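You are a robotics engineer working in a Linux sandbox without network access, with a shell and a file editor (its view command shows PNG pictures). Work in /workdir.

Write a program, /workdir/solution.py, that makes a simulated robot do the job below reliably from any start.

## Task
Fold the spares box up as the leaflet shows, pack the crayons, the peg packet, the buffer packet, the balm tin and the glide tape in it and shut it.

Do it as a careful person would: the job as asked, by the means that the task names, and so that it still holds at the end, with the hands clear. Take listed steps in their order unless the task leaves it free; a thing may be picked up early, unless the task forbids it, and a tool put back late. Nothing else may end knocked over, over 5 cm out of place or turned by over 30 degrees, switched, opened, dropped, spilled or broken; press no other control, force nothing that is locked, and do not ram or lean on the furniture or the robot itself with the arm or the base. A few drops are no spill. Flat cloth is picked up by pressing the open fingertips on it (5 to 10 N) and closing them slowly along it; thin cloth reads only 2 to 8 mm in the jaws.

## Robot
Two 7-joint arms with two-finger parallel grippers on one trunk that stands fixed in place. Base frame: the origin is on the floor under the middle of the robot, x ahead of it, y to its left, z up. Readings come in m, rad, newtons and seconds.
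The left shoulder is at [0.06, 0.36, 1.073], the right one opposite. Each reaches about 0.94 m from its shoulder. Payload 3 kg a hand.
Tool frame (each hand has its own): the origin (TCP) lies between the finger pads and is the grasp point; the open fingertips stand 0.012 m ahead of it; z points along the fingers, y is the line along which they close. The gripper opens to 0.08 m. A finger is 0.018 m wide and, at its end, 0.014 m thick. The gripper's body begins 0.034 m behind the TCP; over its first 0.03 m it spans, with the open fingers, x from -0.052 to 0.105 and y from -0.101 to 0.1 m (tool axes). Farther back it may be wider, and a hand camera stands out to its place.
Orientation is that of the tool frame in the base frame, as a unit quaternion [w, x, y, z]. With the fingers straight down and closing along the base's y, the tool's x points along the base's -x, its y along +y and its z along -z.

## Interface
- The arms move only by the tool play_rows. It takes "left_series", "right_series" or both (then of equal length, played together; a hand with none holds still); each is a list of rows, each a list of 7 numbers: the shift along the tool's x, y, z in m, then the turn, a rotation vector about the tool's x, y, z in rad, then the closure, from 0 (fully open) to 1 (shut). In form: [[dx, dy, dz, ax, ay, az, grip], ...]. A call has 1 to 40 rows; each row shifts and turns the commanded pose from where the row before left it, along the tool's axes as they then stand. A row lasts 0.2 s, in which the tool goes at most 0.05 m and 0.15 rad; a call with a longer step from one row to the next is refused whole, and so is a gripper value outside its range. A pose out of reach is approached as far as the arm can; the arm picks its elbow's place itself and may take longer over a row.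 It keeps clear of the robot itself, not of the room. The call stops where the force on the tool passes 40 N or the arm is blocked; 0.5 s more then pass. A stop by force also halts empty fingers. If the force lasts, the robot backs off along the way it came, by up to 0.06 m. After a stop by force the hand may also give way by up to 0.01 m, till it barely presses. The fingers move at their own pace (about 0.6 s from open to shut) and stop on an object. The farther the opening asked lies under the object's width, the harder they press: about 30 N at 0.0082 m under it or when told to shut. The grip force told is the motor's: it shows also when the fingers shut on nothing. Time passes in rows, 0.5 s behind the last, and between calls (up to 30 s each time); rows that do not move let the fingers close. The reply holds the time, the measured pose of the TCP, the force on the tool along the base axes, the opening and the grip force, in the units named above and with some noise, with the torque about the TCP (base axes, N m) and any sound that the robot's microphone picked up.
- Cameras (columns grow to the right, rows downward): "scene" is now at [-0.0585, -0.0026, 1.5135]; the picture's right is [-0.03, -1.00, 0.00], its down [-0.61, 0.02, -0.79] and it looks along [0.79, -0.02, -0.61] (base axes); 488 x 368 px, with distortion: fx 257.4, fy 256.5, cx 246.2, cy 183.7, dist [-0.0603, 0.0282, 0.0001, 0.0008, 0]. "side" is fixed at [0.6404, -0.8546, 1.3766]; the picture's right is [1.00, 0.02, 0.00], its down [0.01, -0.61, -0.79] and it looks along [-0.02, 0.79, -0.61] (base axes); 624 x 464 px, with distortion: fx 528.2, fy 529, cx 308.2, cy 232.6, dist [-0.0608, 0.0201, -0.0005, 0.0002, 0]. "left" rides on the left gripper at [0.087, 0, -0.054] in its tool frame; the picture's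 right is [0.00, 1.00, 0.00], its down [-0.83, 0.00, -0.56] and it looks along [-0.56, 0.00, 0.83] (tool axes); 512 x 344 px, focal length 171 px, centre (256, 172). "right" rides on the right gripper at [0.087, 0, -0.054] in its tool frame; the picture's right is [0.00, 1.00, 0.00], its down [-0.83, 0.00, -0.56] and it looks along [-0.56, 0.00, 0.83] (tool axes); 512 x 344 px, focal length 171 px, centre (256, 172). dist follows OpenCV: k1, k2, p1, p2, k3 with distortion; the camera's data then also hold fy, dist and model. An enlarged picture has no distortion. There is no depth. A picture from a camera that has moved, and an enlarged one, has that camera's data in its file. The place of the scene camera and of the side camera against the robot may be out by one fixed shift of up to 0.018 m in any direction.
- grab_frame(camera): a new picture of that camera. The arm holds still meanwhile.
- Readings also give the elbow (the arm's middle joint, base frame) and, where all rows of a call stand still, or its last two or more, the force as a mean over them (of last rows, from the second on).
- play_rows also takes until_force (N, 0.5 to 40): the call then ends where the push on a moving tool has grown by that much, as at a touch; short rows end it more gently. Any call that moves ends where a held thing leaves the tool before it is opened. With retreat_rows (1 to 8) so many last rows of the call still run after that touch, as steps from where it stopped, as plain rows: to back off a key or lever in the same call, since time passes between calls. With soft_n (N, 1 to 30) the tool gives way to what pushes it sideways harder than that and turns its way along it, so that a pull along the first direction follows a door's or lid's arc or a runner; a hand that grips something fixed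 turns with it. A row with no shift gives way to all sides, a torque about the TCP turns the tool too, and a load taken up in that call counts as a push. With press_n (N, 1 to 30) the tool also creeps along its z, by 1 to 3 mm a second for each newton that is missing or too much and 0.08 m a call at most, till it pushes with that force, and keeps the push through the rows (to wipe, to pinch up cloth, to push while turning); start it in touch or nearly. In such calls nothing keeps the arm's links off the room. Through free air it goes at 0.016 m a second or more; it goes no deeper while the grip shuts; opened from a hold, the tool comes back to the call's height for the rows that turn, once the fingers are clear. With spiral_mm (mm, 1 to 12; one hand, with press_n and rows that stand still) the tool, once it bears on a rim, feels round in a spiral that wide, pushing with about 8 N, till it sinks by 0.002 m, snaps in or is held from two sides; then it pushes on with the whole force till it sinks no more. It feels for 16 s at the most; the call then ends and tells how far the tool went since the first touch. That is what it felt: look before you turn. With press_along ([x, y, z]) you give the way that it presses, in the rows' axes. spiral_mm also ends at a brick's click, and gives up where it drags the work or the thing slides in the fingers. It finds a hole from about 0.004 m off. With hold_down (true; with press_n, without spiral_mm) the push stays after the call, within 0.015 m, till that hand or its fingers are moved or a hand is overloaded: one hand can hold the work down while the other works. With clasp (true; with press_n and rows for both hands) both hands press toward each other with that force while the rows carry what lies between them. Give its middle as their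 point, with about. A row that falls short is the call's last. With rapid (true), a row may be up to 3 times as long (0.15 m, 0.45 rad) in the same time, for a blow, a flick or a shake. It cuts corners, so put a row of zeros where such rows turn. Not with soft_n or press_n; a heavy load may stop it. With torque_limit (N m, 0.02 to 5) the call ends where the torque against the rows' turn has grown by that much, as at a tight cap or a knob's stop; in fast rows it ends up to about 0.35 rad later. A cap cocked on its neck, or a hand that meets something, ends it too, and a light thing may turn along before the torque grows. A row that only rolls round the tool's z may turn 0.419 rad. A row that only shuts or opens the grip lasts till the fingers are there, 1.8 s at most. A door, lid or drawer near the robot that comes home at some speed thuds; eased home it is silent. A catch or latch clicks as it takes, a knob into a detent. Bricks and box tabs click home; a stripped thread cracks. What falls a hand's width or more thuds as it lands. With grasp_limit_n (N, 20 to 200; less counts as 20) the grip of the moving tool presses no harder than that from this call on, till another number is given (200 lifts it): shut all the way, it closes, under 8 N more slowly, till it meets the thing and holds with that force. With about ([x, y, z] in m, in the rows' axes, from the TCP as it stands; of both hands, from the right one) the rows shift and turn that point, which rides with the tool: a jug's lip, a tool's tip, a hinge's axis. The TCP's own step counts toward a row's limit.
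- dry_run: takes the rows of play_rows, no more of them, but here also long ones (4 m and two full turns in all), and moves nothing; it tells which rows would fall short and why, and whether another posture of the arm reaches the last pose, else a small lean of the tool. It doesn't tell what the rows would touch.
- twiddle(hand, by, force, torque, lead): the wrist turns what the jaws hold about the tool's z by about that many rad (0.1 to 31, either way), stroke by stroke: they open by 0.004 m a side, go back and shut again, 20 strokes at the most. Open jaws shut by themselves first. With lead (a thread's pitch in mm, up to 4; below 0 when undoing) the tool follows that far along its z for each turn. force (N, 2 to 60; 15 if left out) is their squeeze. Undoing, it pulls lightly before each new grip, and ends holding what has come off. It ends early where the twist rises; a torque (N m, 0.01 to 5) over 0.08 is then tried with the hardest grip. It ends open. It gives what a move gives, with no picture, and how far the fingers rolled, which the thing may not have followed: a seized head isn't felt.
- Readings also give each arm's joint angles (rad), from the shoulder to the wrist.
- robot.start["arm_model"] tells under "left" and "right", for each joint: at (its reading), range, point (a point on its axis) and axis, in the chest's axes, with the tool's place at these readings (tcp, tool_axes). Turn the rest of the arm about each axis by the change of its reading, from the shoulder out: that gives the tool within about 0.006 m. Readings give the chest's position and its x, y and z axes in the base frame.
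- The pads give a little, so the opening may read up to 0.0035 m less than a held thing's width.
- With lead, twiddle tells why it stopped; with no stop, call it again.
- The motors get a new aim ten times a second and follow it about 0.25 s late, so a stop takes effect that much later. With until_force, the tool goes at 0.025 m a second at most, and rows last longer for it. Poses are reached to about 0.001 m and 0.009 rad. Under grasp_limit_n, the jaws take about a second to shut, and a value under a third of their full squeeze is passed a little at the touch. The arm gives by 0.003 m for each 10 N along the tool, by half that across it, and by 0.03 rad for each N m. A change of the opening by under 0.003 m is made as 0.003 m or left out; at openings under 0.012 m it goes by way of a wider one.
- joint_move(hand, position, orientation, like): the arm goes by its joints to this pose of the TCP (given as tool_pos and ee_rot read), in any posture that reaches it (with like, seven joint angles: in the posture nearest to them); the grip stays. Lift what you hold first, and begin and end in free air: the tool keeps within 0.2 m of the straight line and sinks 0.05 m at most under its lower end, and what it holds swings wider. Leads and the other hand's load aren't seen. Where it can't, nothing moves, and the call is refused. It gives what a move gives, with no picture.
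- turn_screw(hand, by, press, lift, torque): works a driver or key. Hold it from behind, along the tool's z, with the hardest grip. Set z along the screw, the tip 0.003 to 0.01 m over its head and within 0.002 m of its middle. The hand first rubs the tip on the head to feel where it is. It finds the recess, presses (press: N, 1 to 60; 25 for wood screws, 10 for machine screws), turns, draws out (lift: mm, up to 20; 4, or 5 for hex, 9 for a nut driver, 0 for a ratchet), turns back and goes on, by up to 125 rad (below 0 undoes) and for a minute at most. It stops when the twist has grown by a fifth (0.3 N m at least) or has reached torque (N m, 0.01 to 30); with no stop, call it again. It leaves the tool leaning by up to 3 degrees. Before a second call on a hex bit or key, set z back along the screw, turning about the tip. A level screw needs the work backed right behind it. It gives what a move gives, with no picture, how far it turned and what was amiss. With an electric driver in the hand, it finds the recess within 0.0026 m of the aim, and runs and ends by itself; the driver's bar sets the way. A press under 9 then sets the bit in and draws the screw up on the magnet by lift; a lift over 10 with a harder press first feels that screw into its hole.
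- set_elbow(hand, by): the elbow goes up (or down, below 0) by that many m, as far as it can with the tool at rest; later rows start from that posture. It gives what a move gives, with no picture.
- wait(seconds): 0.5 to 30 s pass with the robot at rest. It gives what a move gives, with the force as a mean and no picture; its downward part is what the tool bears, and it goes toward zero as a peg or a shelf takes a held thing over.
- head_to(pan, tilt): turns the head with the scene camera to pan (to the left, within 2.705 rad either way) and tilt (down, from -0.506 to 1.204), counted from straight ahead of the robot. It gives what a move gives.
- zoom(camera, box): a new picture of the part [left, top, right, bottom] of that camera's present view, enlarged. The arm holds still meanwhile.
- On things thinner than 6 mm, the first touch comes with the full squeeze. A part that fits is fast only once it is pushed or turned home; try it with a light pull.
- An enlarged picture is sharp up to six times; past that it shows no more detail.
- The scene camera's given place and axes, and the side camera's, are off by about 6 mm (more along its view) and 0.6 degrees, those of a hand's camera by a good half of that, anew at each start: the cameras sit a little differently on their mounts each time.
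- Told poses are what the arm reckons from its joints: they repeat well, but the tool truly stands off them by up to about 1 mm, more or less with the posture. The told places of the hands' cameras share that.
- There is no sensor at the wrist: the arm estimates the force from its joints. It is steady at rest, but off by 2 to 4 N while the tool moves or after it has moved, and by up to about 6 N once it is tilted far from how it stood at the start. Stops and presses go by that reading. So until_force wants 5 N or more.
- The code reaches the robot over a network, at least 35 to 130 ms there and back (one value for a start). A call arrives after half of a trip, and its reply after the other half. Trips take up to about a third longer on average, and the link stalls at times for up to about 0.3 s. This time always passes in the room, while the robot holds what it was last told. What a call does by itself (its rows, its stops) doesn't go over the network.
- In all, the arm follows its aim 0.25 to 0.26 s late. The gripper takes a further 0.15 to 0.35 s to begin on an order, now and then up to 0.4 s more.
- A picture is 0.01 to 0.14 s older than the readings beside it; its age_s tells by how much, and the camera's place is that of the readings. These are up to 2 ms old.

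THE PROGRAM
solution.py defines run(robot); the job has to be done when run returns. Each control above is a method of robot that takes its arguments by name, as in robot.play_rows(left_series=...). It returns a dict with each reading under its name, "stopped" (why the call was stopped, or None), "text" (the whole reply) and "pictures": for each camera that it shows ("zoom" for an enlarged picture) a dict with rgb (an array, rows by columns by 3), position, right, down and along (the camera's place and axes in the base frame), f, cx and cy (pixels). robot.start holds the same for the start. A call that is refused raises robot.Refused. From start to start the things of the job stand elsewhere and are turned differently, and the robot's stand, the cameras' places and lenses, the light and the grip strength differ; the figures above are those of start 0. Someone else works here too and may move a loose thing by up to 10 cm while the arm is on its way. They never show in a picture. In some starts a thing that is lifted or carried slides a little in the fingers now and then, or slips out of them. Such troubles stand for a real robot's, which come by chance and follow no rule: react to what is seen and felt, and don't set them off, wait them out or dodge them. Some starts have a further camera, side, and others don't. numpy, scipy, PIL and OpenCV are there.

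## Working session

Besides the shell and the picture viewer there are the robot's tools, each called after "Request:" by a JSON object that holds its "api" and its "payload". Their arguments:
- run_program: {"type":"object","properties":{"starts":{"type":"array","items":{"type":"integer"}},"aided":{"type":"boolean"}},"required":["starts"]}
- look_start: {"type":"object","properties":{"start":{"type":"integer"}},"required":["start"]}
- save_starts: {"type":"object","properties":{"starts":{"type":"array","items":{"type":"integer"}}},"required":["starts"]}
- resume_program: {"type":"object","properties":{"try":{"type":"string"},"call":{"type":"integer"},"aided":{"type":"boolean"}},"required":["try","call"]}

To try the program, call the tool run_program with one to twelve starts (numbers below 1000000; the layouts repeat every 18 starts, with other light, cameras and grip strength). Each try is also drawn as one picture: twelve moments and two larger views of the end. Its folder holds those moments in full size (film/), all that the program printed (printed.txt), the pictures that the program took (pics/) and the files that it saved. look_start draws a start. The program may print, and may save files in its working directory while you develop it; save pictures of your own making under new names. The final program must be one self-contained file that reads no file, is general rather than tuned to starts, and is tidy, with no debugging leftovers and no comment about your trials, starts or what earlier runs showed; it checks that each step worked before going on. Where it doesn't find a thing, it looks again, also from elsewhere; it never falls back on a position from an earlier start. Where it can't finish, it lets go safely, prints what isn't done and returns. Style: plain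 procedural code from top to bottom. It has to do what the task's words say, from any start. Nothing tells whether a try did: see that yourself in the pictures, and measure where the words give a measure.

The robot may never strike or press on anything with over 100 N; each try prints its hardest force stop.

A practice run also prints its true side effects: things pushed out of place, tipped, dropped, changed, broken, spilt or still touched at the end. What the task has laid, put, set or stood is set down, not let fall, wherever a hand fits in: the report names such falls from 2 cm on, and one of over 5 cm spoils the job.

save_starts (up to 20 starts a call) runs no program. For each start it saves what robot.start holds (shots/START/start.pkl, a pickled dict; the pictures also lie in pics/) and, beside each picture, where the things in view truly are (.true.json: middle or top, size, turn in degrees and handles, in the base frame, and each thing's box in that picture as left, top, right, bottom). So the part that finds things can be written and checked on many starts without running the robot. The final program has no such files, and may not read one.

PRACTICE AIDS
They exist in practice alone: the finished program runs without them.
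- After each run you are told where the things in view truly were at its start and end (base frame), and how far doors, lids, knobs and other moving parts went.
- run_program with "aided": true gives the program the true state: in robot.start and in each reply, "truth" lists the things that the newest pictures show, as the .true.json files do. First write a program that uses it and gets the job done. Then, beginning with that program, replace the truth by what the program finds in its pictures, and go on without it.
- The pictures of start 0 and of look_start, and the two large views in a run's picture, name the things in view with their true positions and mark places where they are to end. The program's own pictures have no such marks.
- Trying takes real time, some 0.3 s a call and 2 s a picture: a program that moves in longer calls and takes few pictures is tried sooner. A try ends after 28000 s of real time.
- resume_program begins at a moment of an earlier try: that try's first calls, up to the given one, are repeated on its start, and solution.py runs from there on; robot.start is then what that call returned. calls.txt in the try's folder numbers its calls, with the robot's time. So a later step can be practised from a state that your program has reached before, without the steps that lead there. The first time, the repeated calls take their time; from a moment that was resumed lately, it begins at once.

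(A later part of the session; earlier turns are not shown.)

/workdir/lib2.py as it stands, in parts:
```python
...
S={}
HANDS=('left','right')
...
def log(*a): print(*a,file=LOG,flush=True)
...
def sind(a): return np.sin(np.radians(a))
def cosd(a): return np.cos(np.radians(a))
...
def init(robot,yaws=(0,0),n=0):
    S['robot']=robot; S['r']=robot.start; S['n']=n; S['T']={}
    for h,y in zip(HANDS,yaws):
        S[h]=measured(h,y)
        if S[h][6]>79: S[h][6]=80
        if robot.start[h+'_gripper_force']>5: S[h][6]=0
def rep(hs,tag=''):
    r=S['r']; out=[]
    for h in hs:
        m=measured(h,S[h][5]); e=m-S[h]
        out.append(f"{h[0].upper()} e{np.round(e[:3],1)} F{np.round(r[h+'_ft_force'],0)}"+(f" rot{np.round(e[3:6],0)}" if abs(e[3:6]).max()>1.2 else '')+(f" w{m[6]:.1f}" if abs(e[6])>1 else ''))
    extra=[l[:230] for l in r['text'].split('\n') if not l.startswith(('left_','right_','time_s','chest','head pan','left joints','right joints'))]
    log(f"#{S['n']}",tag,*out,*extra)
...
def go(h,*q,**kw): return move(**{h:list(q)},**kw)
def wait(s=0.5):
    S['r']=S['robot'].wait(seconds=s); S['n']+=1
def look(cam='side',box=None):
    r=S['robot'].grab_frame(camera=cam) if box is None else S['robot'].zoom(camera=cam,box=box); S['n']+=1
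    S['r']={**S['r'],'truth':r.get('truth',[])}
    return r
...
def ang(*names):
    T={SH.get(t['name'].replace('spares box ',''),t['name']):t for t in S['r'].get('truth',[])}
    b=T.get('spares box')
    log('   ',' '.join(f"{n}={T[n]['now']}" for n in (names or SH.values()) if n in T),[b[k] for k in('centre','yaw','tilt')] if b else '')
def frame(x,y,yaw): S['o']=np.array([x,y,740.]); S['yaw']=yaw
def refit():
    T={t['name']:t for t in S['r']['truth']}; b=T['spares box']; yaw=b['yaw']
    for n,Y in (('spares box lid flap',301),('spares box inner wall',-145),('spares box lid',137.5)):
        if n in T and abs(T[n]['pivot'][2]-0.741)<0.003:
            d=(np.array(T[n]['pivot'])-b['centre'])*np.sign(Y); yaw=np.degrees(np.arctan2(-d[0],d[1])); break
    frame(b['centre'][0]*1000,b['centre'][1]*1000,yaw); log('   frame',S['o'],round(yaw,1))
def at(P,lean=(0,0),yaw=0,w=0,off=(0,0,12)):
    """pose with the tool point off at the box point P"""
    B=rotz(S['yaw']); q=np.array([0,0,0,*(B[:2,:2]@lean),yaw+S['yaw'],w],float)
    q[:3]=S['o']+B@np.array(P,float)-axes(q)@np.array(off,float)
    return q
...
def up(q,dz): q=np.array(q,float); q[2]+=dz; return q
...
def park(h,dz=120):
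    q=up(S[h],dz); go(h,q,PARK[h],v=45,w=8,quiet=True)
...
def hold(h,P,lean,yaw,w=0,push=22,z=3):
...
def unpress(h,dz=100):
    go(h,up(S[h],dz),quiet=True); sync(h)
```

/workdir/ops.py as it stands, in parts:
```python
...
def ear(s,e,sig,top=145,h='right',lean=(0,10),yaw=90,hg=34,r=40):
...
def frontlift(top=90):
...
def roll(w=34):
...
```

```bash
cd /workdir; ls; cat lib2.py; echo -------; cat ops.py; echo -------; diff <(cat lib2.py ops.py) solution.py
```

```text
L
kin.py
lib0.py
lib1.py
lib2.py
mont.py
ops.py
pics
runs
shots
solution.py
start0
vis.py
w
import numpy as np
from scipy.spatial.transform import Rotation as Ro
np.set_printoptions(precision=3,suppress=True,linewidth=200)
S={}
HANDS=('left','right')
LOG=open('log.txt','w')
def log(*a): print(*a,file=LOG,flush=True)
DOWN=np.diag([-1.,1,-1])
def sind(a): return np.sin(np.radians(a))
def cosd(a): return np.cos(np.radians(a))
def rotz(a): return Ro.from_rotvec([0,0,a],degrees=True).as_matrix()
def axes(q): return Ro.from_rotvec([q[4],-q[3],0],degrees=True).as_matrix()@rotz(q[5])@DOWN
def measured(h,near=0):
    r=S['r']; w,x,y,z=r[h+'_ee_rot']; R=Ro.from_quat([x,y,z,w]).as_matrix()
    n=np.hypot(R[0,2],R[1,2]); lean=R[:2,2]/max(n,1e-9)*np.degrees(np.arctan2(n,-R[2,2]))
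    M=axes([0,0,0,*lean,0]).T@R; yaw=-np.degrees(np.arctan2(M[1,0],M[0,0]))
    yaw=near+(yaw-near+180)%360-180
    return np.array([*(1000*np.array(r[h+'_tool_pos'])),*lean,yaw,1000*r[h+'_width']])
def init(robot,yaws=(0,0),n=0):
    S['robot']=robot; S['r']=robot.start; S['n']=n; S['T']={}
    for h,y in zip(HANDS,yaws):
        S[h]=measured(h,y)
        if S[h][6]>79: S[h][6]=80
        if robot.start[h+'_gripper_force']>5: S[h][6]=0
def rep(hs,tag=''):
    r=S['r']; out=[]
    for h in hs:
        m=measured(h,S[h][5]); e=m-S[h]
        out.append(f"{h[0].upper()} e{np.round(e[:3],1)} F{np.round(r[h+'_ft_force'],0)}"+(f" rot{np.round(e[3:6],0)}" if abs(e[3:6]).max()>1.2 else '')+(f" w{m[6]:.1f}" if abs(e[6])>1 else ''))
    extra=[l[:230] for l in r['text'].split('\n') if not l.startswith(('left_','right_','time_s','chest','head pan','left joints','right joints'))]
    log(f"#{S['n']}",tag,*out,*extra)
def move(left=None,right=None,v=30,w=7,tag='',quiet=False,**kw):
    """left/right: lists of poses [x,y,z mm, lean x, lean y, yaw deg, opening mm]"""
    ways={h:np.vstack([S[h],q]) for h,q in (('left',left),('right',right)) if q is not None}
    legs=len(next(iter(ways.values())))-1
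    rows={h:[] for h in ways}
    for k in range(legs):
        n=max(max(np.linalg.norm(q[k+1,:3]-q[k,:3])/v,np.linalg.norm(q[k+1,3:6]-q[k,3:6])/w) for q in ways.values())
        n=max(1,int(np.ceil(n-1e-6)))
        for h,q in ways.items():
            st=np.linspace(q[k],q[k+1],n+1)
            for a,b in zip(st,st[1:]):
                R=axes(a)
                rows[h].append([*map(float,R.T@(b[:3]-a[:3])/1000),*map(float,Ro.from_matrix(R.T@axes(b)).as_rotvec()),float(np.clip(1-b[6]/80,0,1))])
    N=len(next(iter(rows.values())))
    for i in range(0,N,40):
        S['r']=S['robot'].play_rows(**{h+'_series':rows[h][i:i+40] for h in rows},**kw); S['n']+=1
        if S['r']['stopped']: break
    for h,q in ways.items(): S[h]=q[-1].copy()
    bad=S['r']['stopped'] or 'out of reach' in S['r']['text'] or 'would meet' in S['r']['text']
    if bad or not quiet: rep(ways,tag)
    if bad or 'until_force' in kw:
        far=max(np.linalg.norm(measured(h)[:3]-S[h][:3]) for h in ways)
        for h in ways: S[h][:6]=measured(h,S[h][5])[:6]
        if bad and 'until_force' not in kw and far>8: raise SystemExit('stopped')
    return S['r']
def go(h,*q,**kw): return move(**{h:list(q)},**kw)
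def wait(s=0.5):
    S['r']=S['robot'].wait(seconds=s); S['n']+=1
def look(cam='side',box=None):
    r=S['robot'].grab_frame(camera=cam) if box is None else S['robot'].zoom(camera=cam,box=box); S['n']+=1
    S['r']={**S['r'],'truth':r.get('truth',[])}
    return r
SH={'left side':'sN','right side':'sF','left front ear':'eNf','right front ear':'eFf','left back ear':'eNb','right back ear':'eFb','front wall':'h1','wall top':'h2','inner wall':'h3','back wall':'h4','lid':'h5','lid flap':'flap','left lid wing':'wN','right lid wing':'wF'}
def ang(*names):
    T={SH.get(t['name'].replace('spares box ',''),t['name']):t for t in S['r'].get('truth',[])}
    b=T.get('spares box')
    log('   ',' '.join(f"{n}={T[n]['now']}" for n in (names or SH.values()) if n in T),[b[k] for k in('centre','yaw','tilt')] if b else '')
def frame(x,y,yaw): S['o']=np.array([x,y,740.]); S['yaw']=yaw
def refit():
    T={t['name']:t for t in S['r']['truth']}; b=T['spares box']; yaw=b['yaw']
    for n,Y in (('spares box lid flap',301),('spares box inner wall',-145),('spares box lid',137.5)):
        if n in T and abs(T[n]['pivot'][2]-0.741)<0.003:
            d=(np.array(T[n]['pivot'])-b['centre'])*np.sign(Y); yaw=np.degrees(np.arctan2(-d[0],d[1])); break
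    frame(b['centre'][0]*1000,b['centre'][1]*1000,yaw); log('   frame',S['o'],round(yaw,1))
def at(P,lean=(0,0),yaw=0,w=0,off=(0,0,12)):
    """pose with the tool point off at the box point P"""
    B=rotz(S['yaw']); q=np.array([0,0,0,*(B[:2,:2]@lean),yaw+S['yaw'],w],float)
    q[:3]=S['o']+B@np.array(P,float)-axes(q)@np.array(off,float)
    return q
def low(P,lean=(0,0),yaw=0,w=0):
    q=at(P,lean,yaw,w); R=axes(q); q[2]+=9*abs(R[2,0])+(w/2+14)*abs(R[2,1]); return q
def touch(P,n,lean=(0,0),yaw=0):
    """pose of shut fingers whose tip bears on the box point P of a face with outward normal n"""
    R=axes(at(P,lean,yaw)); d=-R.T@rotz(S['yaw'])@np.array(n,float)
    return at(P,lean,yaw,0,(9*np.clip(d[0]*4,-1,1),14*np.clip(d[1]*4,-1,1),12))
def up(q,dz): q=np.array(q,float); q[2]+=dz; return q
def wid(q,w): q=np.array(q,float); q[6]=w; return q
PARK={'left':np.array([450,330,1000,0,0,0,0.]),'right':np.array([450,-400,1000,0,0,0,0.])}
def park(h,dz=120):
    q=up(S[h],dz); go(h,q,PARK[h],v=45,w=8,quiet=True)
def force(h): return np.array(S['r'][h+'_ft_force'])
def hold(h,P,lean,yaw,w=0,push=22,z=3):
    go(h,low([P[0],P[1],130],lean,yaw,w),low([P[0],P[1],z+12],lean,yaw,w),v=40,w=8,quiet=True)
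    go(h,low([P[0],P[1],z+3],lean,yaw,w),v=4,quiet=True); F0=force(h)
    q=low([P[0],P[1],z-7],lean,yaw,w); d=q[:2]-[60,360 if h=='left' else -360]; q[:2]-=1.8*d/np.linalg.norm(d)
    go(h,q,v=4,quiet=True)
    for k in range(2):
        F=force(h)-F0; q=S[h].copy(); dz=np.clip((push-F[2])/2.6,-4,4)
        q[2]-=dz; q[:2]+=np.clip(F[:2]/5,-2,2)-0.25*dz*d/np.linalg.norm(d)
        go(h,q,v=4,quiet=k==0,tag=f'hold F0{np.round(F0)}')
def sync(h): S[h][:6]=measured(h,S[h][5])[:6]
def unpress(h,dz=100):
    go(h,up(S[h],dz),quiet=True); sync(h)
-------
A=('sN','sF','eNf','eFf','eNb','eFb')
def drag(x,y,yaw):
    P={'left':((0,220),(0,-10),-90),'right':((0,-40),(0,10),90)}
    def both(z): return {h:[low([*p,z],l,a)] for h,(p,l,a) in P.items()}
    move(**both(120),v=40,w=8,quiet=True); move(**both(10),quiet=True); move(**both(-2),v=4,quiet=True)
    frame(x,y,yaw); move(**both(-2),v=8); move(**both(5),v=4,quiet=True); move(**both(80),quiet=True)
def tiltop(top=52):
    park('right',40)
    hold('left',(118,131),(0,0),-180,80,push=26)
    lean=(28,14)
    def E(a,r=244,dz=0): return at([96-r*cosd(a),-20,r*sind(a)+dz],lean,0,0,(-9,0,-6))
    go('right',E(0,280,100),E(0,280,-10),E(0,244,-10),v=40,quiet=True)
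    go('right',*[E(a) for a in np.linspace(0,top,11)],v=10,tag='T'); wait(5); ang('sF','wF')
    go('right',*[E(a) for a in np.linspace(top,24,5)],v=10,quiet=True); ang('sF','wF')
    go('left',up(S['left'],16),v=4,quiet=True); go('left',up(S['left'],100),quiet=True)
    go('right',*[E(a) for a in np.linspace(24,0,5)],E(0,244,-10),v=8,quiet=True); ang('sF','wF')
    go('right',E(0,280,-10),E(0,280,100),quiet=True)
def arc(s,X0,Y,a,r,lean,yaw):
    u=np.array([s*cosd(a),0,sind(a)]); n=np.array([s*sind(a),0,-cosd(a)])
    return touch(np.array([s*X0,Y,1.5])+r*u+1.5*n,n,lean,yaw)
def insist(h,n,tag='',dwell=8):
    goal=S[h].copy(); n=rotz(S['yaw'])@np.array(n)
    for i in range(3):
        q=S[h].copy(); q[:3]+=n*np.clip((goal[:3]-measured(h)[:3])@n,-5,5)
        if np.linalg.norm(force(h))>26: break
        go(h,q,v=3,tag=tag,quiet=i<2)
    wait(dwell)
def farpush(X0,H,Y,top=150,h='right',lean=(-8,15),yaw=180):
    def Q(a):
        if a<80:
            e=np.array([X0+H*cosd(a)+1.5*sind(a),Y,1.5+H*sind(a)-1.5*cosd(a)])
            d=min(14,e[2]-6)
            return at(e-[0.04*(80-a),0,0],lean,yaw,0,(-9,0,12-d))
        return arc(1,X0,Y,a,H-11,lean,yaw)
    q=Q(14); out=q.copy(); out[0]+=12
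    go(h,up(out,120),up(out,10),v=40,w=8,quiet=True); go(h,out,q,v=4,quiet=True)
    go(h,*[Q(a) for a in (20,30,40)],v=4,tag='far 40'); ang('sF','wF')
    go(h,*[Q(a) for a in (50,60,70,90,100)],*[Q(a) for a in np.linspace(110,top,5)],v=5,quiet=True)
    insist(h,[sind(top),0,-cosd(top)],'far top'); ang('sF','wF','eFf','eFb')
    go(h,*[Q(a) for a in np.linspace(top,85,5)],Q(70),v=8,quiet=True)
    q=S[h].copy(); q[0]+=8; go(h,q,up(q,60),quiet=True); ang('sF','wF','eFf','eFb')
def nearpush(X0,H,Y,top=150,h='left',lean=(48,-10),yaw=0):
    def Q(a): return arc(-1,X0,Y,a,H-11,lean,yaw)
    q=Q(-25); out=q.copy(); out[0]-=40
    go(h,up(out,140),out,q,v=40,w=8,quiet=True)
    go(h,*[Q(a) for a in np.linspace(-10,top,13)],v=6,quiet=True)
    insist(h,[-sind(top),0,-cosd(top)],'near top'); ang('sN','wN','eNf','eNb')
    go(h,*[Q(a) for a in np.linspace(top,70,6)],v=8,quiet=True)
    q=S[h].copy(); q[0]-=20; go(h,q,up(q,80),quiet=True); ang('sN','wN','eNf','eNb')
def ear(s,e,sig,top=145,h='right',lean=(0,10),yaw=90,hg=34,r=40):
    u=np.array([s*cosd(sig),0,sind(sig)]); m=np.array([-s*sind(sig),0,cosd(sig)]); Y=np.array([0,e,0.])
    def Q(a):
        d=Y*cosd(a)+m*sind(a); n=Y*sind(a)-m*cosd(a)
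        return touch(np.array([s*96,1+e*83,1.5])+hg*u+r*d+1.5*n,n,lean,yaw)
    q=Q(-55)
    go(h,up(q,60),q,v=30,w=8,quiet=True)
    go(h,*[Q(a) for a in np.linspace(-40,top,13)],v=7,tag='ear'); wait(4); ang(*A)
    go(h,*[Q(a) for a in np.linspace(top-15,60,6)],up(Q(60),60),v=10,quiet=True); ang(*A)
N=('h1','h2','h3','sN','sF','eNf','eFf')
def frontlift(top=90):
    h='right'; lean=(20,40); yaw=90
    def Q(a,X=-84,r=98):
        u=np.array([0,-cosd(a),sind(a)]); n=np.array([0,-sind(a),-cosd(a)])
        return touch(np.array([X,-86.5,1.5])+r*u+1.5*n,n,lean,yaw)
    q=Q(-6,-84,100); out=q.copy(); out[0]-=25; out[1]-=10
    go(h,up(out,120),out,v=40,w=8,quiet=True); go(h,q,v=6,quiet=True)
    go(h,*[Q(a) for a in np.linspace(5,top,9)],v=8,tag='front top'); wait(4); ang(*N)
    go(h,*[Q(a) for a in np.linspace(top-10,30,5)],v=12,quiet=True)
    q=S[h].copy(); q[1]-=25; go(h,q,up(q,100),quiet=True); ang(*N)
def roll(w=34):
    h='right'
    def back(Y,z,t=12): return at([0,Y,z],(0,t),0,w,(0,w/2+14,12))
    def Q1(a,r=92): return back(-86.5-r*cosd(a)-1.5*sind(a),1.5+r*sind(a)-1.5*cosd(a))
    def Q2(a,r=42): return back(-86.5-r*cosd(a)-1.5*sind(a),53+r*sind(a)-1.5*cosd(a))
    q=Q1(35); q[1]-=20
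    go(h,up(q,80),q,v=40,w=8,quiet=True)
    go(h,*[Q1(a) for a in (40,55,70,85)],v=8,tag='roll 85'); ang(*N)
    for a in (110,135,155,175):
        go(h,Q2(a-10),Q2(a),v=6,tag=f'roll {a}'); ang(*N)
    def outer(z,t,ww=w): return at([0,-88.5,z],(0,t),0,ww,(0,-ww/2,12))
    for z,t in ((42,10),(30,5),(18,0)):
        go(h,outer(z,t),v=3,tag=f'down {z}'); ang(*N)
    for ww in (28,22,16,12,8,4):
        go(h,outer(18,0,ww),outer(18,0,ww),outer(18,0,ww),v=3,tag=f'squeeze {ww}'); ang(*N)
    go(h,wid(S[h],30),wid(S[h],30),wid(S[h],30),quiet=True); go(h,up(S[h],100),quiet=True); ang()
-------
189a190,202
> def run(robot):
>     init(robot,(0,180),30); frame(584,-125,2.9)
>     X0,H,Y,h,lean,yaw=96,52,-30,'right',(-8,15),180
>     def Q(a):
>         if a<80:
>             e=np.array([X0+H*cosd(a)+1.5*sind(a),Y,1.5+H*sind(a)-1.5*cosd(a)])
>             d=min(14,e[2]-6)
>             return at(e-[0.04*(80-a),0,0],lean,yaw,0,(-9,0,12-d))
>         return arc(1,X0,Y,a,H-11,lean,yaw)
>     S['right']=Q(40)
>     try: go(h,*[Q(a) for a in (50,60,70,90,100)],*[Q(a) for a in np.linspace(110,150,5)],v=5)
>     except SystemExit: pass
>     rep(HANDS); ang('sF','h4','h1','sN'); log(S['r']['text'])
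```

```bash
cd /workdir; ls runs; ls runs/024* ; tail -40 runs/024*/solution.py 2>/dev/null; cat L; cat mont.py; cat vis.py
```

```text
002_start2
003_start2
004_start2
005_start2
006_start2
007_start2
008_start2
009_start2
010_start2
011_start2
012_start2
013_start2
014_start2
015_start2
016_start2
017_start2
018_start2
019_start2
020_start2
021_start2
022_start2
023_start2
024_start2
025_start2
026_start2
calls.txt
film
film.png
log.txt
pics
printed.txt
solution.py
    q=Q(-6,-84,100); out=q.copy(); out[0]-=25; out[1]-=10
    go(h,up(out,120),out,v=40,w=8,quiet=True); go(h,q,v=6,quiet=True)
    go(h,*[Q(a) for a in np.linspace(5,top,9)],v=8,tag='front top'); wait(4); ang(*N)
    go(h,*[Q(a) for a in np.linspace(top-10,30,5)],v=12,quiet=True)
    q=S[h].copy(); q[1]-=25; go(h,q,up(q,100),quiet=True); ang(*N)
def roll(w=34):
    h='right'
    def back(Y,z,t=12): return at([0,Y,z],(0,t),0,w,(0,w/2+14,12))
    def Q1(a,r=92): return back(-86.5-r*cosd(a)-1.5*sind(a),1.5+r*sind(a)-1.5*cosd(a))
    def Q2(a,r=42): return back(-86.5-r*cosd(a)-1.5*sind(a),53+r*sind(a)-1.5*cosd(a))
    q=Q1(35); q[1]-=20
    go(h,up(q,80),q,v=40,w=8,quiet=True)
    go(h,*[Q1(a) for a in (40,55,70,85)],v=8,tag='roll 85'); ang(*N)
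    for a in (110,135,155,175):
        go(h,Q2(a-10),Q2(a),v=6,tag=f'roll {a}'); ang(*N)
    def outer(z,t,ww=w): return at([0,-88.5,z],(0,t),0,ww,(0,-ww/2,12))
    for z,t in ((42,10),(30,5),(18,0)):
        go(h,outer(z,t),v=3,tag=f'down {z}'); ang(*N)
    for ww in (28,22,16,12,8,4):
        go(h,outer(18,0,ww),outer(18,0,ww),outer(18,0,ww),v=3,tag=f'squeeze {ww}'); ang(*N)
    go(h,wid(S[h],30),wid(S[h],30),wid(S[h],30),quiet=True); go(h,up(S[h],100),quiet=True); ang()
def run(robot):
    init(robot); refit()
    drag(562,-125,0); refit()
    tiltop(); park('right',10); look('scene'); refit()
    hold('left',(-15,35),(15,0),0,70)
    farpush(96,52,-30)
    park('right'); park('left'); refit()
    hold('right',(25,-30),(8,0),180,70)
    nearpush(96,52,30)
    park('left',20); unpress('right',120); go('right',at([0,-120,150],(0,10),90),quiet=True); look('scene'); refit()
    hold('left',(0,250),(0,-20),-90,70)
    for s,e in ((1,-1),(-1,-1),(-1,1),(1,1)): ear(s,e,88)
    park('right'); unpress('left'); look('side'); refit()
    hold('left',(-10,40),(0,0),0,60)
    frontlift()
    unpress('left',100); refit()
    hold('left',(0,122),(0,-35),90,70)
    roll()
    park('right'); look('side',[150,150,450,370]); ang()
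#!/bin/bash
# print log of the latest run
d=$(ls -d runs/* | sort -t/ -k2 -n | tail -1); echo $d
sed -e "s/'//g" -e 's/left /l /g; s/right /r /g' -e 's/  */ /g' $d/log.txt | cut -c1-${1:-260}
import sys,glob
from PIL import Image, ImageDraw
# usage: mont.py cols scale files...
cols=int(sys.argv[1]); sc=float(sys.argv[2]); fs=sys.argv[3:]
ims=[Image.open(f).convert('RGB') for f in fs]
w=max(i.width for i in ims); h=max(i.height for i in ims)
w,h=int(w*sc),int(h*sc)
im=Image.new('RGB',(w*cols,h*((len(ims)+cols-1)//cols)))
for k,(i,f) in enumerate(zip(ims,fs)):
    i=i.resize((int(i.width*sc),int(i.height*sc)),Image.LANCZOS)
    ImageDraw.Draw(i).text((3,3),f.split('/')[-1][:-4],fill=(255,255,0))
    im.paste(i,((k%cols)*w,(k//cols)*h))
im.save('w/a.png')
import numpy as np, cv2, json
from PIL import Image
def load(f):
    c=json.load(open(f[:-4]+'.json')); c={k:(np.array(v) if isinstance(v,list) else v) for k,v in c.items()}
    c['rgb']=np.array(Image.open(f).convert('RGB')); return c
def proj(c,P):
    d=np.asarray(P)-c['position']; z=d@c['along']; x=d@c['right']/z; y=d@c['down']/z
    if 'dist' in c:
        k1,k2,p1,p2,k3=c['dist']; r2=x*x+y*y; s=1+k1*r2+k2*r2*r2+k3*r2**3
        x,y=x*s+2*p1*x*y+p2*(r2+2*x*x),y*s+p1*(r2+2*y*y)+2*p2*x*y
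    return np.stack([c['cx']+c['f']*x,c['cy']+c.get('fy',c['f'])*y],-1)
def ortho(c,o,ex,ey,w,h,res):
    u,v=np.meshgrid(np.arange(w)*res,np.arange(h)*res)
    P=np.array(o)+u[...,None]*np.array(ex)+v[...,None]*np.array(ey)
    uv=proj(c,P).astype(np.float32)
    return cv2.remap(c['rgb'],uv[...,0],uv[...,1],cv2.INTER_CUBIC)
```

View /workdir/start0/pics/000_side.png

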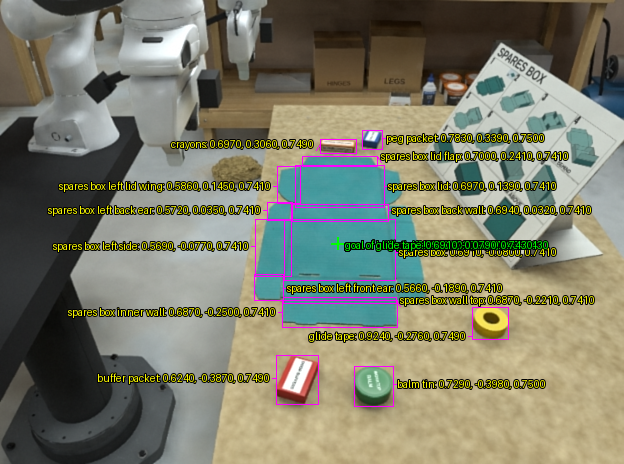

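```bash
cd /workdir; cp runs/024_start2/solution.py solution.py; cat runs/024_start2/log.txt | cut -c1-220; ls w pics
```

```text
   frame [ 697. -125.  740.] 1.7
#4  L e[4.1 0.7 5.5] F[ 8.  2. 11.] R e[ 2.5 -0.8  5.2] F[ 6. -0.  9.]
   frame [ 576. -126.  740.] 0.8
#12 hold F0[0. 0. 1.] L e[ 4.5 -2.  14.2] F[ 1.  0. 23.]
#14 T R e[-1.6 -0.2 -0.2] F[-2.  2.  0.]
    sF=48.7 wF=45.2 [[0.614, -0.126, 0.817], 1.0, 49]
    sF=22.6 wF=20.6 [[0.586, -0.126, 0.781], 1.0, 23]
    sF=23.3 wF=21.2 [[0.584, -0.125, 0.742], 3.0, 0]
   frame [ 584. -125.  740.] 2.9
#27 hold F0[-0.  0.  2.] L e[ 2.8 -1.8 12.1] F[ 0.  1. 23.]
#30 far 40 R e[ 0.1 -1.8 -0.1] F[ 5. -1. -1.]
    sF=41.6 [[0.584, -0.125, 0.741], 3.0, 0]
#31  R e[39.5 -9.7 12.8] F[2. 2. 0.] stops so far: 1, the hardest at 40 N stopped in row 11 (left hand): the force on the tool passed its limit at 40 N (the readings are from after the stop); the commanded pose is now th
pics:

w:
a.png
all_scene.png
b.png
o.py
```

Request:
{"api": "run_program", "payload": {"starts": [2], "aided": true}}

```text
start 2: the program crashed; ended at 147 s after 53 calls; force stops 0; side effects: spares box is still touched; picture: runs/027_start2/film.png
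truly, at the start (base frame, m): spares box middle [0.697, -0.125, 0.741], turned 2.0 degrees; crayons middle [0.639, 0.299, 0.749], turned 6.0 degrees; spares box inside top [0.697, -0.123, 0.743], turned 2.0 degrees; peg packet middle [0.811, 0.279, 0.75], turned -116.0 degrees; buffer packet middle [0.607, -0.393, 0.749], turned -69.0 degrees; balm tin middle [0.718, -0.372, 0.75], turned -72.0 degrees; glide tape middle [0.816, -0.428, 0.749], turned -102.0 degrees; spares box lid flap middle [0.688, 0.197, 0.741], turned to 0.0 degrees (shut 90.0, open 0.0); spares box lid middle [0.691, 0.094, 0.741], turned to 0.0 degrees (shut 90.0, open 0.0); spares box left lid wing middle [0.579, 0.094, 0.741], turned to 0.0 degrees (shut 90.0, open 0.0); spares box right lid wing middle [0.802, 0.101, 0.741], turned to 0.0 degrees (shut 90.0, open 0.0); spares box left front ear middle [0.578, -0.241, 0.741], turned to -0.0 degrees (shut 90.0, open 0.0); spares box back wall middle [0.694, -0.013, 0.741], turned to -0.0 degrees (shut 90.0, open 0.0); spares box left back ear middle [0.572, -0.017, 0.741], turned to 0.0 degrees (shut 90.0, open 0.0); spares box right back ear middle [0.816, -0.01, 0.741], turned to 0.0 degrees (shut 90.0, open 0.0); spares box inner wall middle [0.702, -0.294, 0.741], turned to -0.0 degrees (shut 90.0, open 0.0)
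truly, at the end (base frame, m): spares box middle [0.586, -0.125, 0.741], turned 1.0 degrees; crayons middle [0.639, 0.299, 0.749], turned 6.0 degrees; spares box inside top [0.586, -0.123, 0.743], turned 1.0 degrees; peg packet middle [0.811, 0.279, 0.75], turned -116.0 degrees; buffer packet middle [0.607, -0.393, 0.749], turned -69.0 degrees; balm tin middle [0.718, -0.372, 0.75], turned -72.0 degrees; glide tape middle [0.816, -0.428, 0.749], turned -102.0 degrees; spares box right side middle [0.684, -0.123, 0.767], turned to 87.6 degrees (shut 90.0, open 0.0); spares box front wall middle [0.588, -0.237, 0.742], turned to 0.0 degrees (shut 90.0, open 0.0); spares box wall top middle [0.589, -0.266, 0.742], turned to -0.0 degrees (shut 90.0, open 0.0); spares box right front ear middle [0.693, -0.235, 0.767], turned to -14.6 degrees (shut 90.0, open 0.0); spares box left side middle [0.488, -0.127, 0.767], turned to 86.3 degrees (shut 90.0, open 0.0); spares box inner wall middle [0.589, -0.295, 0.742], turned to -0.0 degrees (shut 90.0, open 0.0); spares box left back ear middle [0.48, -0.016, 0.767], turned to -11.7 degrees (shut 90.0, open 0.0); spares box back wall middle [0.584, -0.013, 0.741], turned to 0.0 degrees (shut 90.0, open 0.0); spares box left front ear middle [0.484, -0.239, 0.767], turned to -11.8 degrees (shut 90.0, open 0.0)
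truly, parts that move: spares box lid flap turns from 90 (shut) to 0 (open) degrees: 0 at the start, 0 to 0 on the way, 0 at the end; spares box lid turns from 90 (shut) to 0 (open) degrees: 0 at the start, 0 to 1.6 on the way, -0 at the end; spares box left lid wing turns from 90 (shut) to 0 (open) degrees: 0 at the start, 0 to 0 on the way, 0 at the end; spares box right lid wing turns from 90 (shut) to 0 (open) degrees: 0 at the start, 0 to 45.2 on the way, 21.2 at the end; spares box left front ear turns from 90 (shut) to 0 (open) degrees: -0 at the start, -25.7 to -0 on the way, -11.8 at the end; spares box back wall turns from 90 (shut) to 0 (open) degrees: -0 at the start, -0.1 to 2 on the way, 0 at the end; spares box left back ear turns from 90 (shut) to 0 (open) degrees: 0 at the start, -25.7 to 0 on the way, -11.7 at the end; spares box right back ear turns from 90 (shut) to 0 (open) degrees: 0 at the start, -31.7 to 2 on the way, -15.2 at the end
stopped
```

```bash
cd /workdir; ./L 200
```

```text
runs/027_start2
 frame [ 697. -125. 740.] 1.7
#4 L e[4.9 0.7 5.5] F[ 8. 1. 13.] R e[ 2. -0.5 5.2] F[ 6. -0. 8.]
 frame [ 576. -126. 740.] 0.8
#12 hold F0[0. 0. 0.] L e[ 4.5 -1.6 14. ] F[ 0. -0. 23.]
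#14 T R e[-1.9 0.2 -0.4] F[-3. -0. 2.]
 sF=48.7 wF=45.2 [[0.614, -0.126, 0.817], 1.0, 49]
 sF=22.7 wF=20.6 [[0.586, -0.126, 0.781], 1.0, 23]
 sF=23.4 wF=21.2 [[0.584, -0.125, 0.742], 2.0, 0]
 frame [ 584. -125. 740.] 2.5
#27 hold F0[-0. 0. 2.] L e[ 3.6 -2. 12.2] F[ 1. 1. 23.]
#30 far 40 R e[ 0. -1. -0.3] F[ 4. -1. -2.]
 sF=41.0 [[0.583, -0.125, 0.741], 2.0, 0]
#34 far top R e[ 4.3 -4. 7.8] F[ 6. -5. 14.]
 sF=147.6 eFf=-30.4 eFb=-31.7 [[0.582, -0.125, 0.741], 2.0, 0]
 sF=87.7 eFf=-14.6 eFb=-15.2 [[0.582, -0.125, 0.741], 2.0, 0]
 frame [ 582. -125. 740.] 2.3
#44 hold F0[0. 0. 3.] R e[2.7 0.2 9.1] F[-1. -1. 24.]
#49 near top L e[-4.5 -1.4 3.1] F[-14. 4. 6.]
 sN=145.4 eNf=-25.7 eNb=-25.7 [[0.586, -0.125, 0.741], 1.0, 0]
 sN=86.3 eNf=-11.8 eNb=-11.7 [[0.586, -0.125, 0.741], 1.0, 0]
#53 L e[ -14.3 -413.2 -114.9] F[0. 1. 0.] rot[46. -8. 2.] l hand out of reach, approached as far as the arm can: row 2 (row 2: the arm would meet the other arm; short by 0.028 m and 0.052 rad)
```

```bash
cd /workdir; tail -4 runs/027_start2/calls.txt | cut -c1-150; cat lib2.py ops.py > solution.py; cat >> solution.py <<'E'
def run(robot):
    init(robot,(0,180),52); frame(586,-125,1.5); rep(HANDS); log(S['left'],S['right'])
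    unpress('right',120); go('right',at([30,-150,150],(0,10),90),quiet=True); park('left',0); look('scene'); refit()
    hold('left',(0,250),(0,-20),-90,70)
    for s,e in ((1,-1),(-1,-1),(-1,1),(1,1)): ear(s,e,87)
    park('right'); unpress('left'); look('side'); refit()
    hold('left',(-10,40),(0,0),0,60)
    frontlift()
    unpress('left',100); refit()
    hold('left',(0,122),(0,-35),90,70)
    roll()
    park('right'); look('side',[150,150,450,370]); ang()
E
```

```text
50 141.2 s wait
51 144.2 s play_rows
52 145.6 s play_rows
53 146.7 s play_rows
```

Request:
{"api": "resume_program", "payload": {"try": "027_start2", "call": 52, "aided": true}}

```text
start 2: the program crashed; ended at 218 s after 23 calls; force stops 1, the hardest at 40 N; side effects: spares box lid is still touched; spares box right side is still touched; picture: runs/028_start2/film.png
truly, at the start (base frame, m): spares box middle [0.697, -0.125, 0.741], turned 2.0 degrees; crayons middle [0.639, 0.299, 0.749], turned 6.0 degrees; spares box inside top [0.697, -0.123, 0.743], turned 2.0 degrees; peg packet middle [0.811, 0.279, 0.75], turned -116.0 degrees; buffer packet middle [0.607, -0.393, 0.749], turned -69.0 degrees; balm tin middle [0.718, -0.372, 0.75], turned -72.0 degrees; glide tape middle [0.816, -0.428, 0.749], turned -102.0 degrees; spares box lid flap middle [0.688, 0.197, 0.741], turned to 0.0 degrees (shut 90.0, open 0.0); spares box lid middle [0.691, 0.094, 0.741], turned to 0.0 degrees (shut 90.0, open 0.0); spares box left lid wing middle [0.579, 0.094, 0.741], turned to 0.0 degrees (shut 90.0, open 0.0); spares box right lid wing middle [0.802, 0.101, 0.741], turned to 0.0 degrees (shut 90.0, open 0.0); spares box left front ear middle [0.578, -0.241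, 0.741], turned to -0.0 degrees (shut 90.0, open 0.0); spares box back wall middle [0.694, -0.013, 0.741], turned to -0.0 degrees (shut 90.0, open 0.0); spares box left back ear middle [0.572, -0.017, 0.741], turned to 0.0 degrees (shut 90.0, open 0.0); spares box right back ear middle [0.816, -0.01, 0.741], turned to 0.0 degrees (shut 90.0, open 0.0); spares box inner wall middle [0.702, -0.294, 0.741], turned to -0.0 degrees (shut 90.0, open 0.0)
truly, at the end (base frame, m): spares box middle [0.637, -0.116, 0.743], turned 13.0 degrees; crayons middle [0.639, 0.299, 0.749], turned 6.0 degrees; spares box inside top [0.637, -0.115, 0.744], turned 13.0 degrees; peg packet middle [0.811, 0.279, 0.75], turned -116.0 degrees; buffer packet middle [0.607, -0.393, 0.749], turned -69.0 degrees; balm tin middle [0.718, -0.372, 0.75], turned -72.0 degrees; glide tape middle [0.816, -0.428, 0.749], turned -102.0 degrees; spares box lid middle [0.588, 0.097, 0.741], turned to -0.0 degrees (shut 90.0, open 0.0); spares box right back ear middle [0.713, 0.015, 0.767], turned to -14.8 degrees (shut 90.0, open 0.0); spares box lid flap middle [0.564, 0.197, 0.742], turned to 0.1 degrees (shut 90.0, open 0.0); spares box right side middle [0.731, -0.094, 0.768], turned to 89.7 degrees (shut 90.0, open 0.0); spares box right lid wing middle [0.695, 0.126, 0.749], turned to 21.2 degrees (shut 90.0, open 0.0); spares box left lid wing middle [0.478, 0.075, 0.742], turned to 0.0 degrees (shut 90.0, open 0.0); spares box back wall middle [0.612, -0.007, 0.741], turned to 0.7 degrees (shut 90.0, open 0.0); spares box right front ear middle [0.731, -0.197, 0.769], turned to 53.6 degrees (shut 90.0, open 0.0); spares box left back ear middle [0.542, -0.044, 0.773], turned to 73.6 degrees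 (shut 90.0, open 0.0)
truly, parts that move: spares box lid flap turns from 90 (shut) to 0 (open) degrees: 0 at the start, 0 to 0.1 on the way, 0.1 at the end; spares box lid turns from 90 (shut) to 0 (open) degrees: 0 at the start, 0 to 3.4 on the way, -0 at the end; spares box left lid wing turns from 90 (shut) to 0 (open) degrees: 0 at the start, 0 to 0 on the way, 0 at the end; spares box right lid wing turns from 90 (shut) to 0 (open) degrees: 0 at the start, 0 to 45.2 on the way, 21.2 at the end; spares box left front ear turns from 90 (shut) to 0 (open) degrees: -0 at the start, -25.7 to 1.8 on the way, 1.8 at the end; spares box back wall turns from 90 (shut) to 0 (open) degrees: -0 at the start, -4.4 to 2 on the way, 0.7 at the end; spares box left back ear turns from 90 (shut) to 0 (open) degrees: 0 at the start, -25.7 to 128.9 on the way, 73.6 at the end; spares box right back ear turns from 90 (shut) to 0 (open) degrees: 0 at the start, -31.7 to 2 on the way, -14.8 at the end
stopped
```

```bash
cd /workdir; ./L 200
```

```text
runs/028_start2
#52 L e[0. 0. 0.] F[ 0. 1. -1.] R e[0. 0. 0.] F[ 7. 0. 21.]
[435. -99.4 860.5 48.145 -8.202 2.14 0. ] [ 608.4 -155.7 756.2 8.714 0.263 181.954 70.1 ]
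 frame [ 585. -125. 740.] 0.8
#61 hold F0[-1. 1. 1.] L e[ 3.1 0.4 11. ] F[ 0. 1. 22.]
#63 ear R e[ 1.5 -11.9 2.4] F[ 2. -22. 4.]
 sF=93.9 eFf=94.0 [[0.607, -0.115, 0.756], 6.0, 8]
 eFf=53.9 [[0.602, -0.118, 0.742], 5.0, 0]
#67 ear R e[-0.5 -0.9 2.4] F[ 1. -2. 3.]
 sN=125.1 eNf=-1.6 [[0.606, -0.118, 0.742], 6.0, 0]
 sN=86.4 eNf=1.8 [[0.607, -0.118, 0.742], 6.0, 0]
#71 ear R e[-1.4 8.4 2.4] F[-0. 21. 3.]
 sN=65.8 eNf=1.8 eNb=128.9 eFb=-14.8 [[0.638, -0.122, 0.743], 13.0, 1]
 sN=75.6 eNf=1.8 eNb=73.7 eFb=-14.8 [[0.639, -0.119, 0.742], 13.0, 0]
#75 ear R e[80.9 40. 15.4] F[2. 0. 6.] rot[ 2. -1. -0.] stops so far: 1, the hardest at 40 N stopped in row 6 (r hand): the force on the tool passed its limit at 40 N (the readings are from after the 
```

```bash
cd /workdir; cat >> ops.py <<'E'
def earp(s,e,h,sig=85,top=148,r=44,hg=36,a0=-13,w=0):
    u=np.array([s*cosd(sig),0,sind(sig)]); m=np.array([-s*sind(sig),0,cosd(sig)]); Y=np.array([0,e,0.])
    def Q(a,w):
        return at(np.array([s*96.5,1+e*83,1.5])+hg*u+r*(Y*cosd(a)+m*sind(a)),(-s*(90-sig),0),s*e*(a-90),w,(0,0,0))
    q=Q(a0,40)
    go(h,up(q,70),v=40,w=8,quiet=True); go(h,q,v=15,quiet=True); go(h,Q(a0,w),tag='pinch',grasp_limit_n=20); ang(*A)
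    go(h,*[Q(a,w) for a in np.linspace(a0,90,14)[1:]],v=8,w=8,tag='ear 90');ang(*A)
    go(h,*[Q(a,w) for a in np.linspace(90,top,9)[1:]],v=8,w=8,tag='ear top'); wait(8); ang(*A)
    go(h,*[Q(a,w) for a in np.linspace(top,86,9)[1:]],v=8,w=8,quiet=True); go(h,Q(86,24),quiet=True); go(h,up(S[h],70),quiet=True); ang(*A)
E
cat lib2.py ops.py > solution.py; cat >> solution.py <<'E'
def run(robot):
    init(robot,(0,180),52); frame(586,-125,1.5)
    unpress('right',120); go('right',at([30,-150,150],(0,10),90),quiet=True); park('left',0); look('scene'); refit()
    hold('left',(0,200),(0,-15),-90,70)
    earp(1,-1,'right'); earp(-1,-1,'right')
    unpress('left'); refit()
    hold('right',(0,-165),(0,15),90,70)
    earp(-1,1,'left'); earp(1,1,'left')
    park('left'); unpress('right'); park('right',0); look('side',[150,150,450,370]); refit(); ang()
E
```

```text
(no output)
```

Request:
{"api": "resume_program", "payload": {"try": "027_start2", "call": 52, "aided": true}}

```text
start 2: the program ran to its end; ended at 290 s after 55 calls; force stops 0; side effects: none; picture: runs/029_start2/film.png
truly, at the start (base frame, m): spares box middle [0.697, -0.125, 0.741], turned 2.0 degrees; crayons middle [0.639, 0.299, 0.749], turned 6.0 degrees; spares box inside top [0.697, -0.123, 0.743], turned 2.0 degrees; peg packet middle [0.811, 0.279, 0.75], turned -116.0 degrees; buffer packet middle [0.607, -0.393, 0.749], turned -69.0 degrees; balm tin middle [0.718, -0.372, 0.75], turned -72.0 degrees; glide tape middle [0.816, -0.428, 0.749], turned -102.0 degrees; spares box lid flap middle [0.688, 0.197, 0.741], turned to 0.0 degrees (shut 90.0, open 0.0); spares box lid middle [0.691, 0.094, 0.741], turned to 0.0 degrees (shut 90.0, open 0.0); spares box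 left lid wing middle [0.579, 0.094, 0.741], turned to 0.0 degrees (shut 90.0, open 0.0); spares box right lid wing middle [0.802, 0.101, 0.741], turned to 0.0 degrees (shut 90.0, open 0.0); spares box left front ear middle [0.578, -0.241, 0.741], turned to -0.0 degrees (shut 90.0, open 0.0); spares box back wall middle [0.694, -0.013, 0.741], turned to -0.0 degrees (shut 90.0, open 0.0); spares box left back ear middle [0.572, -0.017, 0.741], turned to 0.0 degrees (shut 90.0, open 0.0); spares box right back ear middle [0.816, -0.01, 0.741], turned to 0.0 degrees (shut 90.0, open 0.0); spares box inner wall middle [0.702, -0.294, 0.741], turned to -0.0 degrees (shut 90.0, open 0.0)
truly, at the end (base frame, m): spares box middle [0.583, -0.125, 0.742], turned 1.0 degrees; crayons middle [0.639, 0.299, 0.749], turned 6.0 degrees; spares box inside top [0.583, -0.123, 0.743], turned 1.0 degrees; peg packet middle [0.811, 0.279, 0.75], turned -116.0 degrees; buffer packet middle [0.607, -0.393, 0.749], turned -69.0 degrees; balm tin middle [0.718, -0.372, 0.75], turned -72.0 degrees; glide tape middle [0.816, -0.428, 0.749], turned -102.0 degrees; spares box left front ear middle [0.515, -0.212, 0.77], turned to 86.3 degrees (shut 90.0, open 0.0); spares box inner wall middle [0.587, -0.294, 0.741], turned to 0.1 degrees (shut 90.0, open 0.0); spares box lid flap middle [0.576, 0.197, 0.742], turned to 0.0 degrees (shut 90.0, open 0.0); spares box wall top middle [0.586, -0.266, 0.742], turned to -0.1 degrees (shut 90.0, open 0.0); spares box front wall middle [0.586, -0.237, 0.742], turned to -0.0 degrees (shut 90.0, open 0.0); spares box left lid wing middle [0.467, 0.095, 0.742], turned to 0.0 degrees (shut 90.0, open 0.0); spares box left side middle [0.484, -0.127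, 0.767], turned to 84.1 degrees (shut 90.0, open 0.0); spares box right front ear middle [0.655, -0.209, 0.77], turned to 86.1 degrees (shut 90.0, open 0.0); spares box lid middle [0.579, 0.094, 0.741], turned to 0.0 degrees (shut 90.0, open 0.0)
truly, parts that move: spares box lid flap turns from 90 (shut) to 0 (open) degrees: 0 at the start, 0 to 0 on the way, 0 at the end; spares box lid turns from 90 (shut) to 0 (open) degrees: 0 at the start, 0 to 0.2 on the way, 0 at the end; spares box left lid wing turns from 90 (shut) to 0 (open) degrees: 0 at the start, 0 to 0 on the way, 0 at the end; spares box right lid wing turns from 90 (shut) to 0 (open) degrees: 0 at the start, 0 to 21.2 on the way, 21.2 at the end; spares box left front ear turns from 90 (shut) to 0 (open) degrees: -0 at the start, -12.9 to 146.3 on the way, 86.3 at the end; spares box back wall turns from 90 (shut) to 0 (open) degrees: -0 at the start, -0.1 to 0.3 on the way, 0 at the end; spares box left back ear turns from 90 (shut) to 0 (open) degrees: 0 at the start, -12.6 to 147.6 on the way, 86.3 at the end; spares box right back ear turns from 90 (shut) to 0 (open) degrees: 0 at the start, -15.2 to 146.3 on the way, 85.5 at the end
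```

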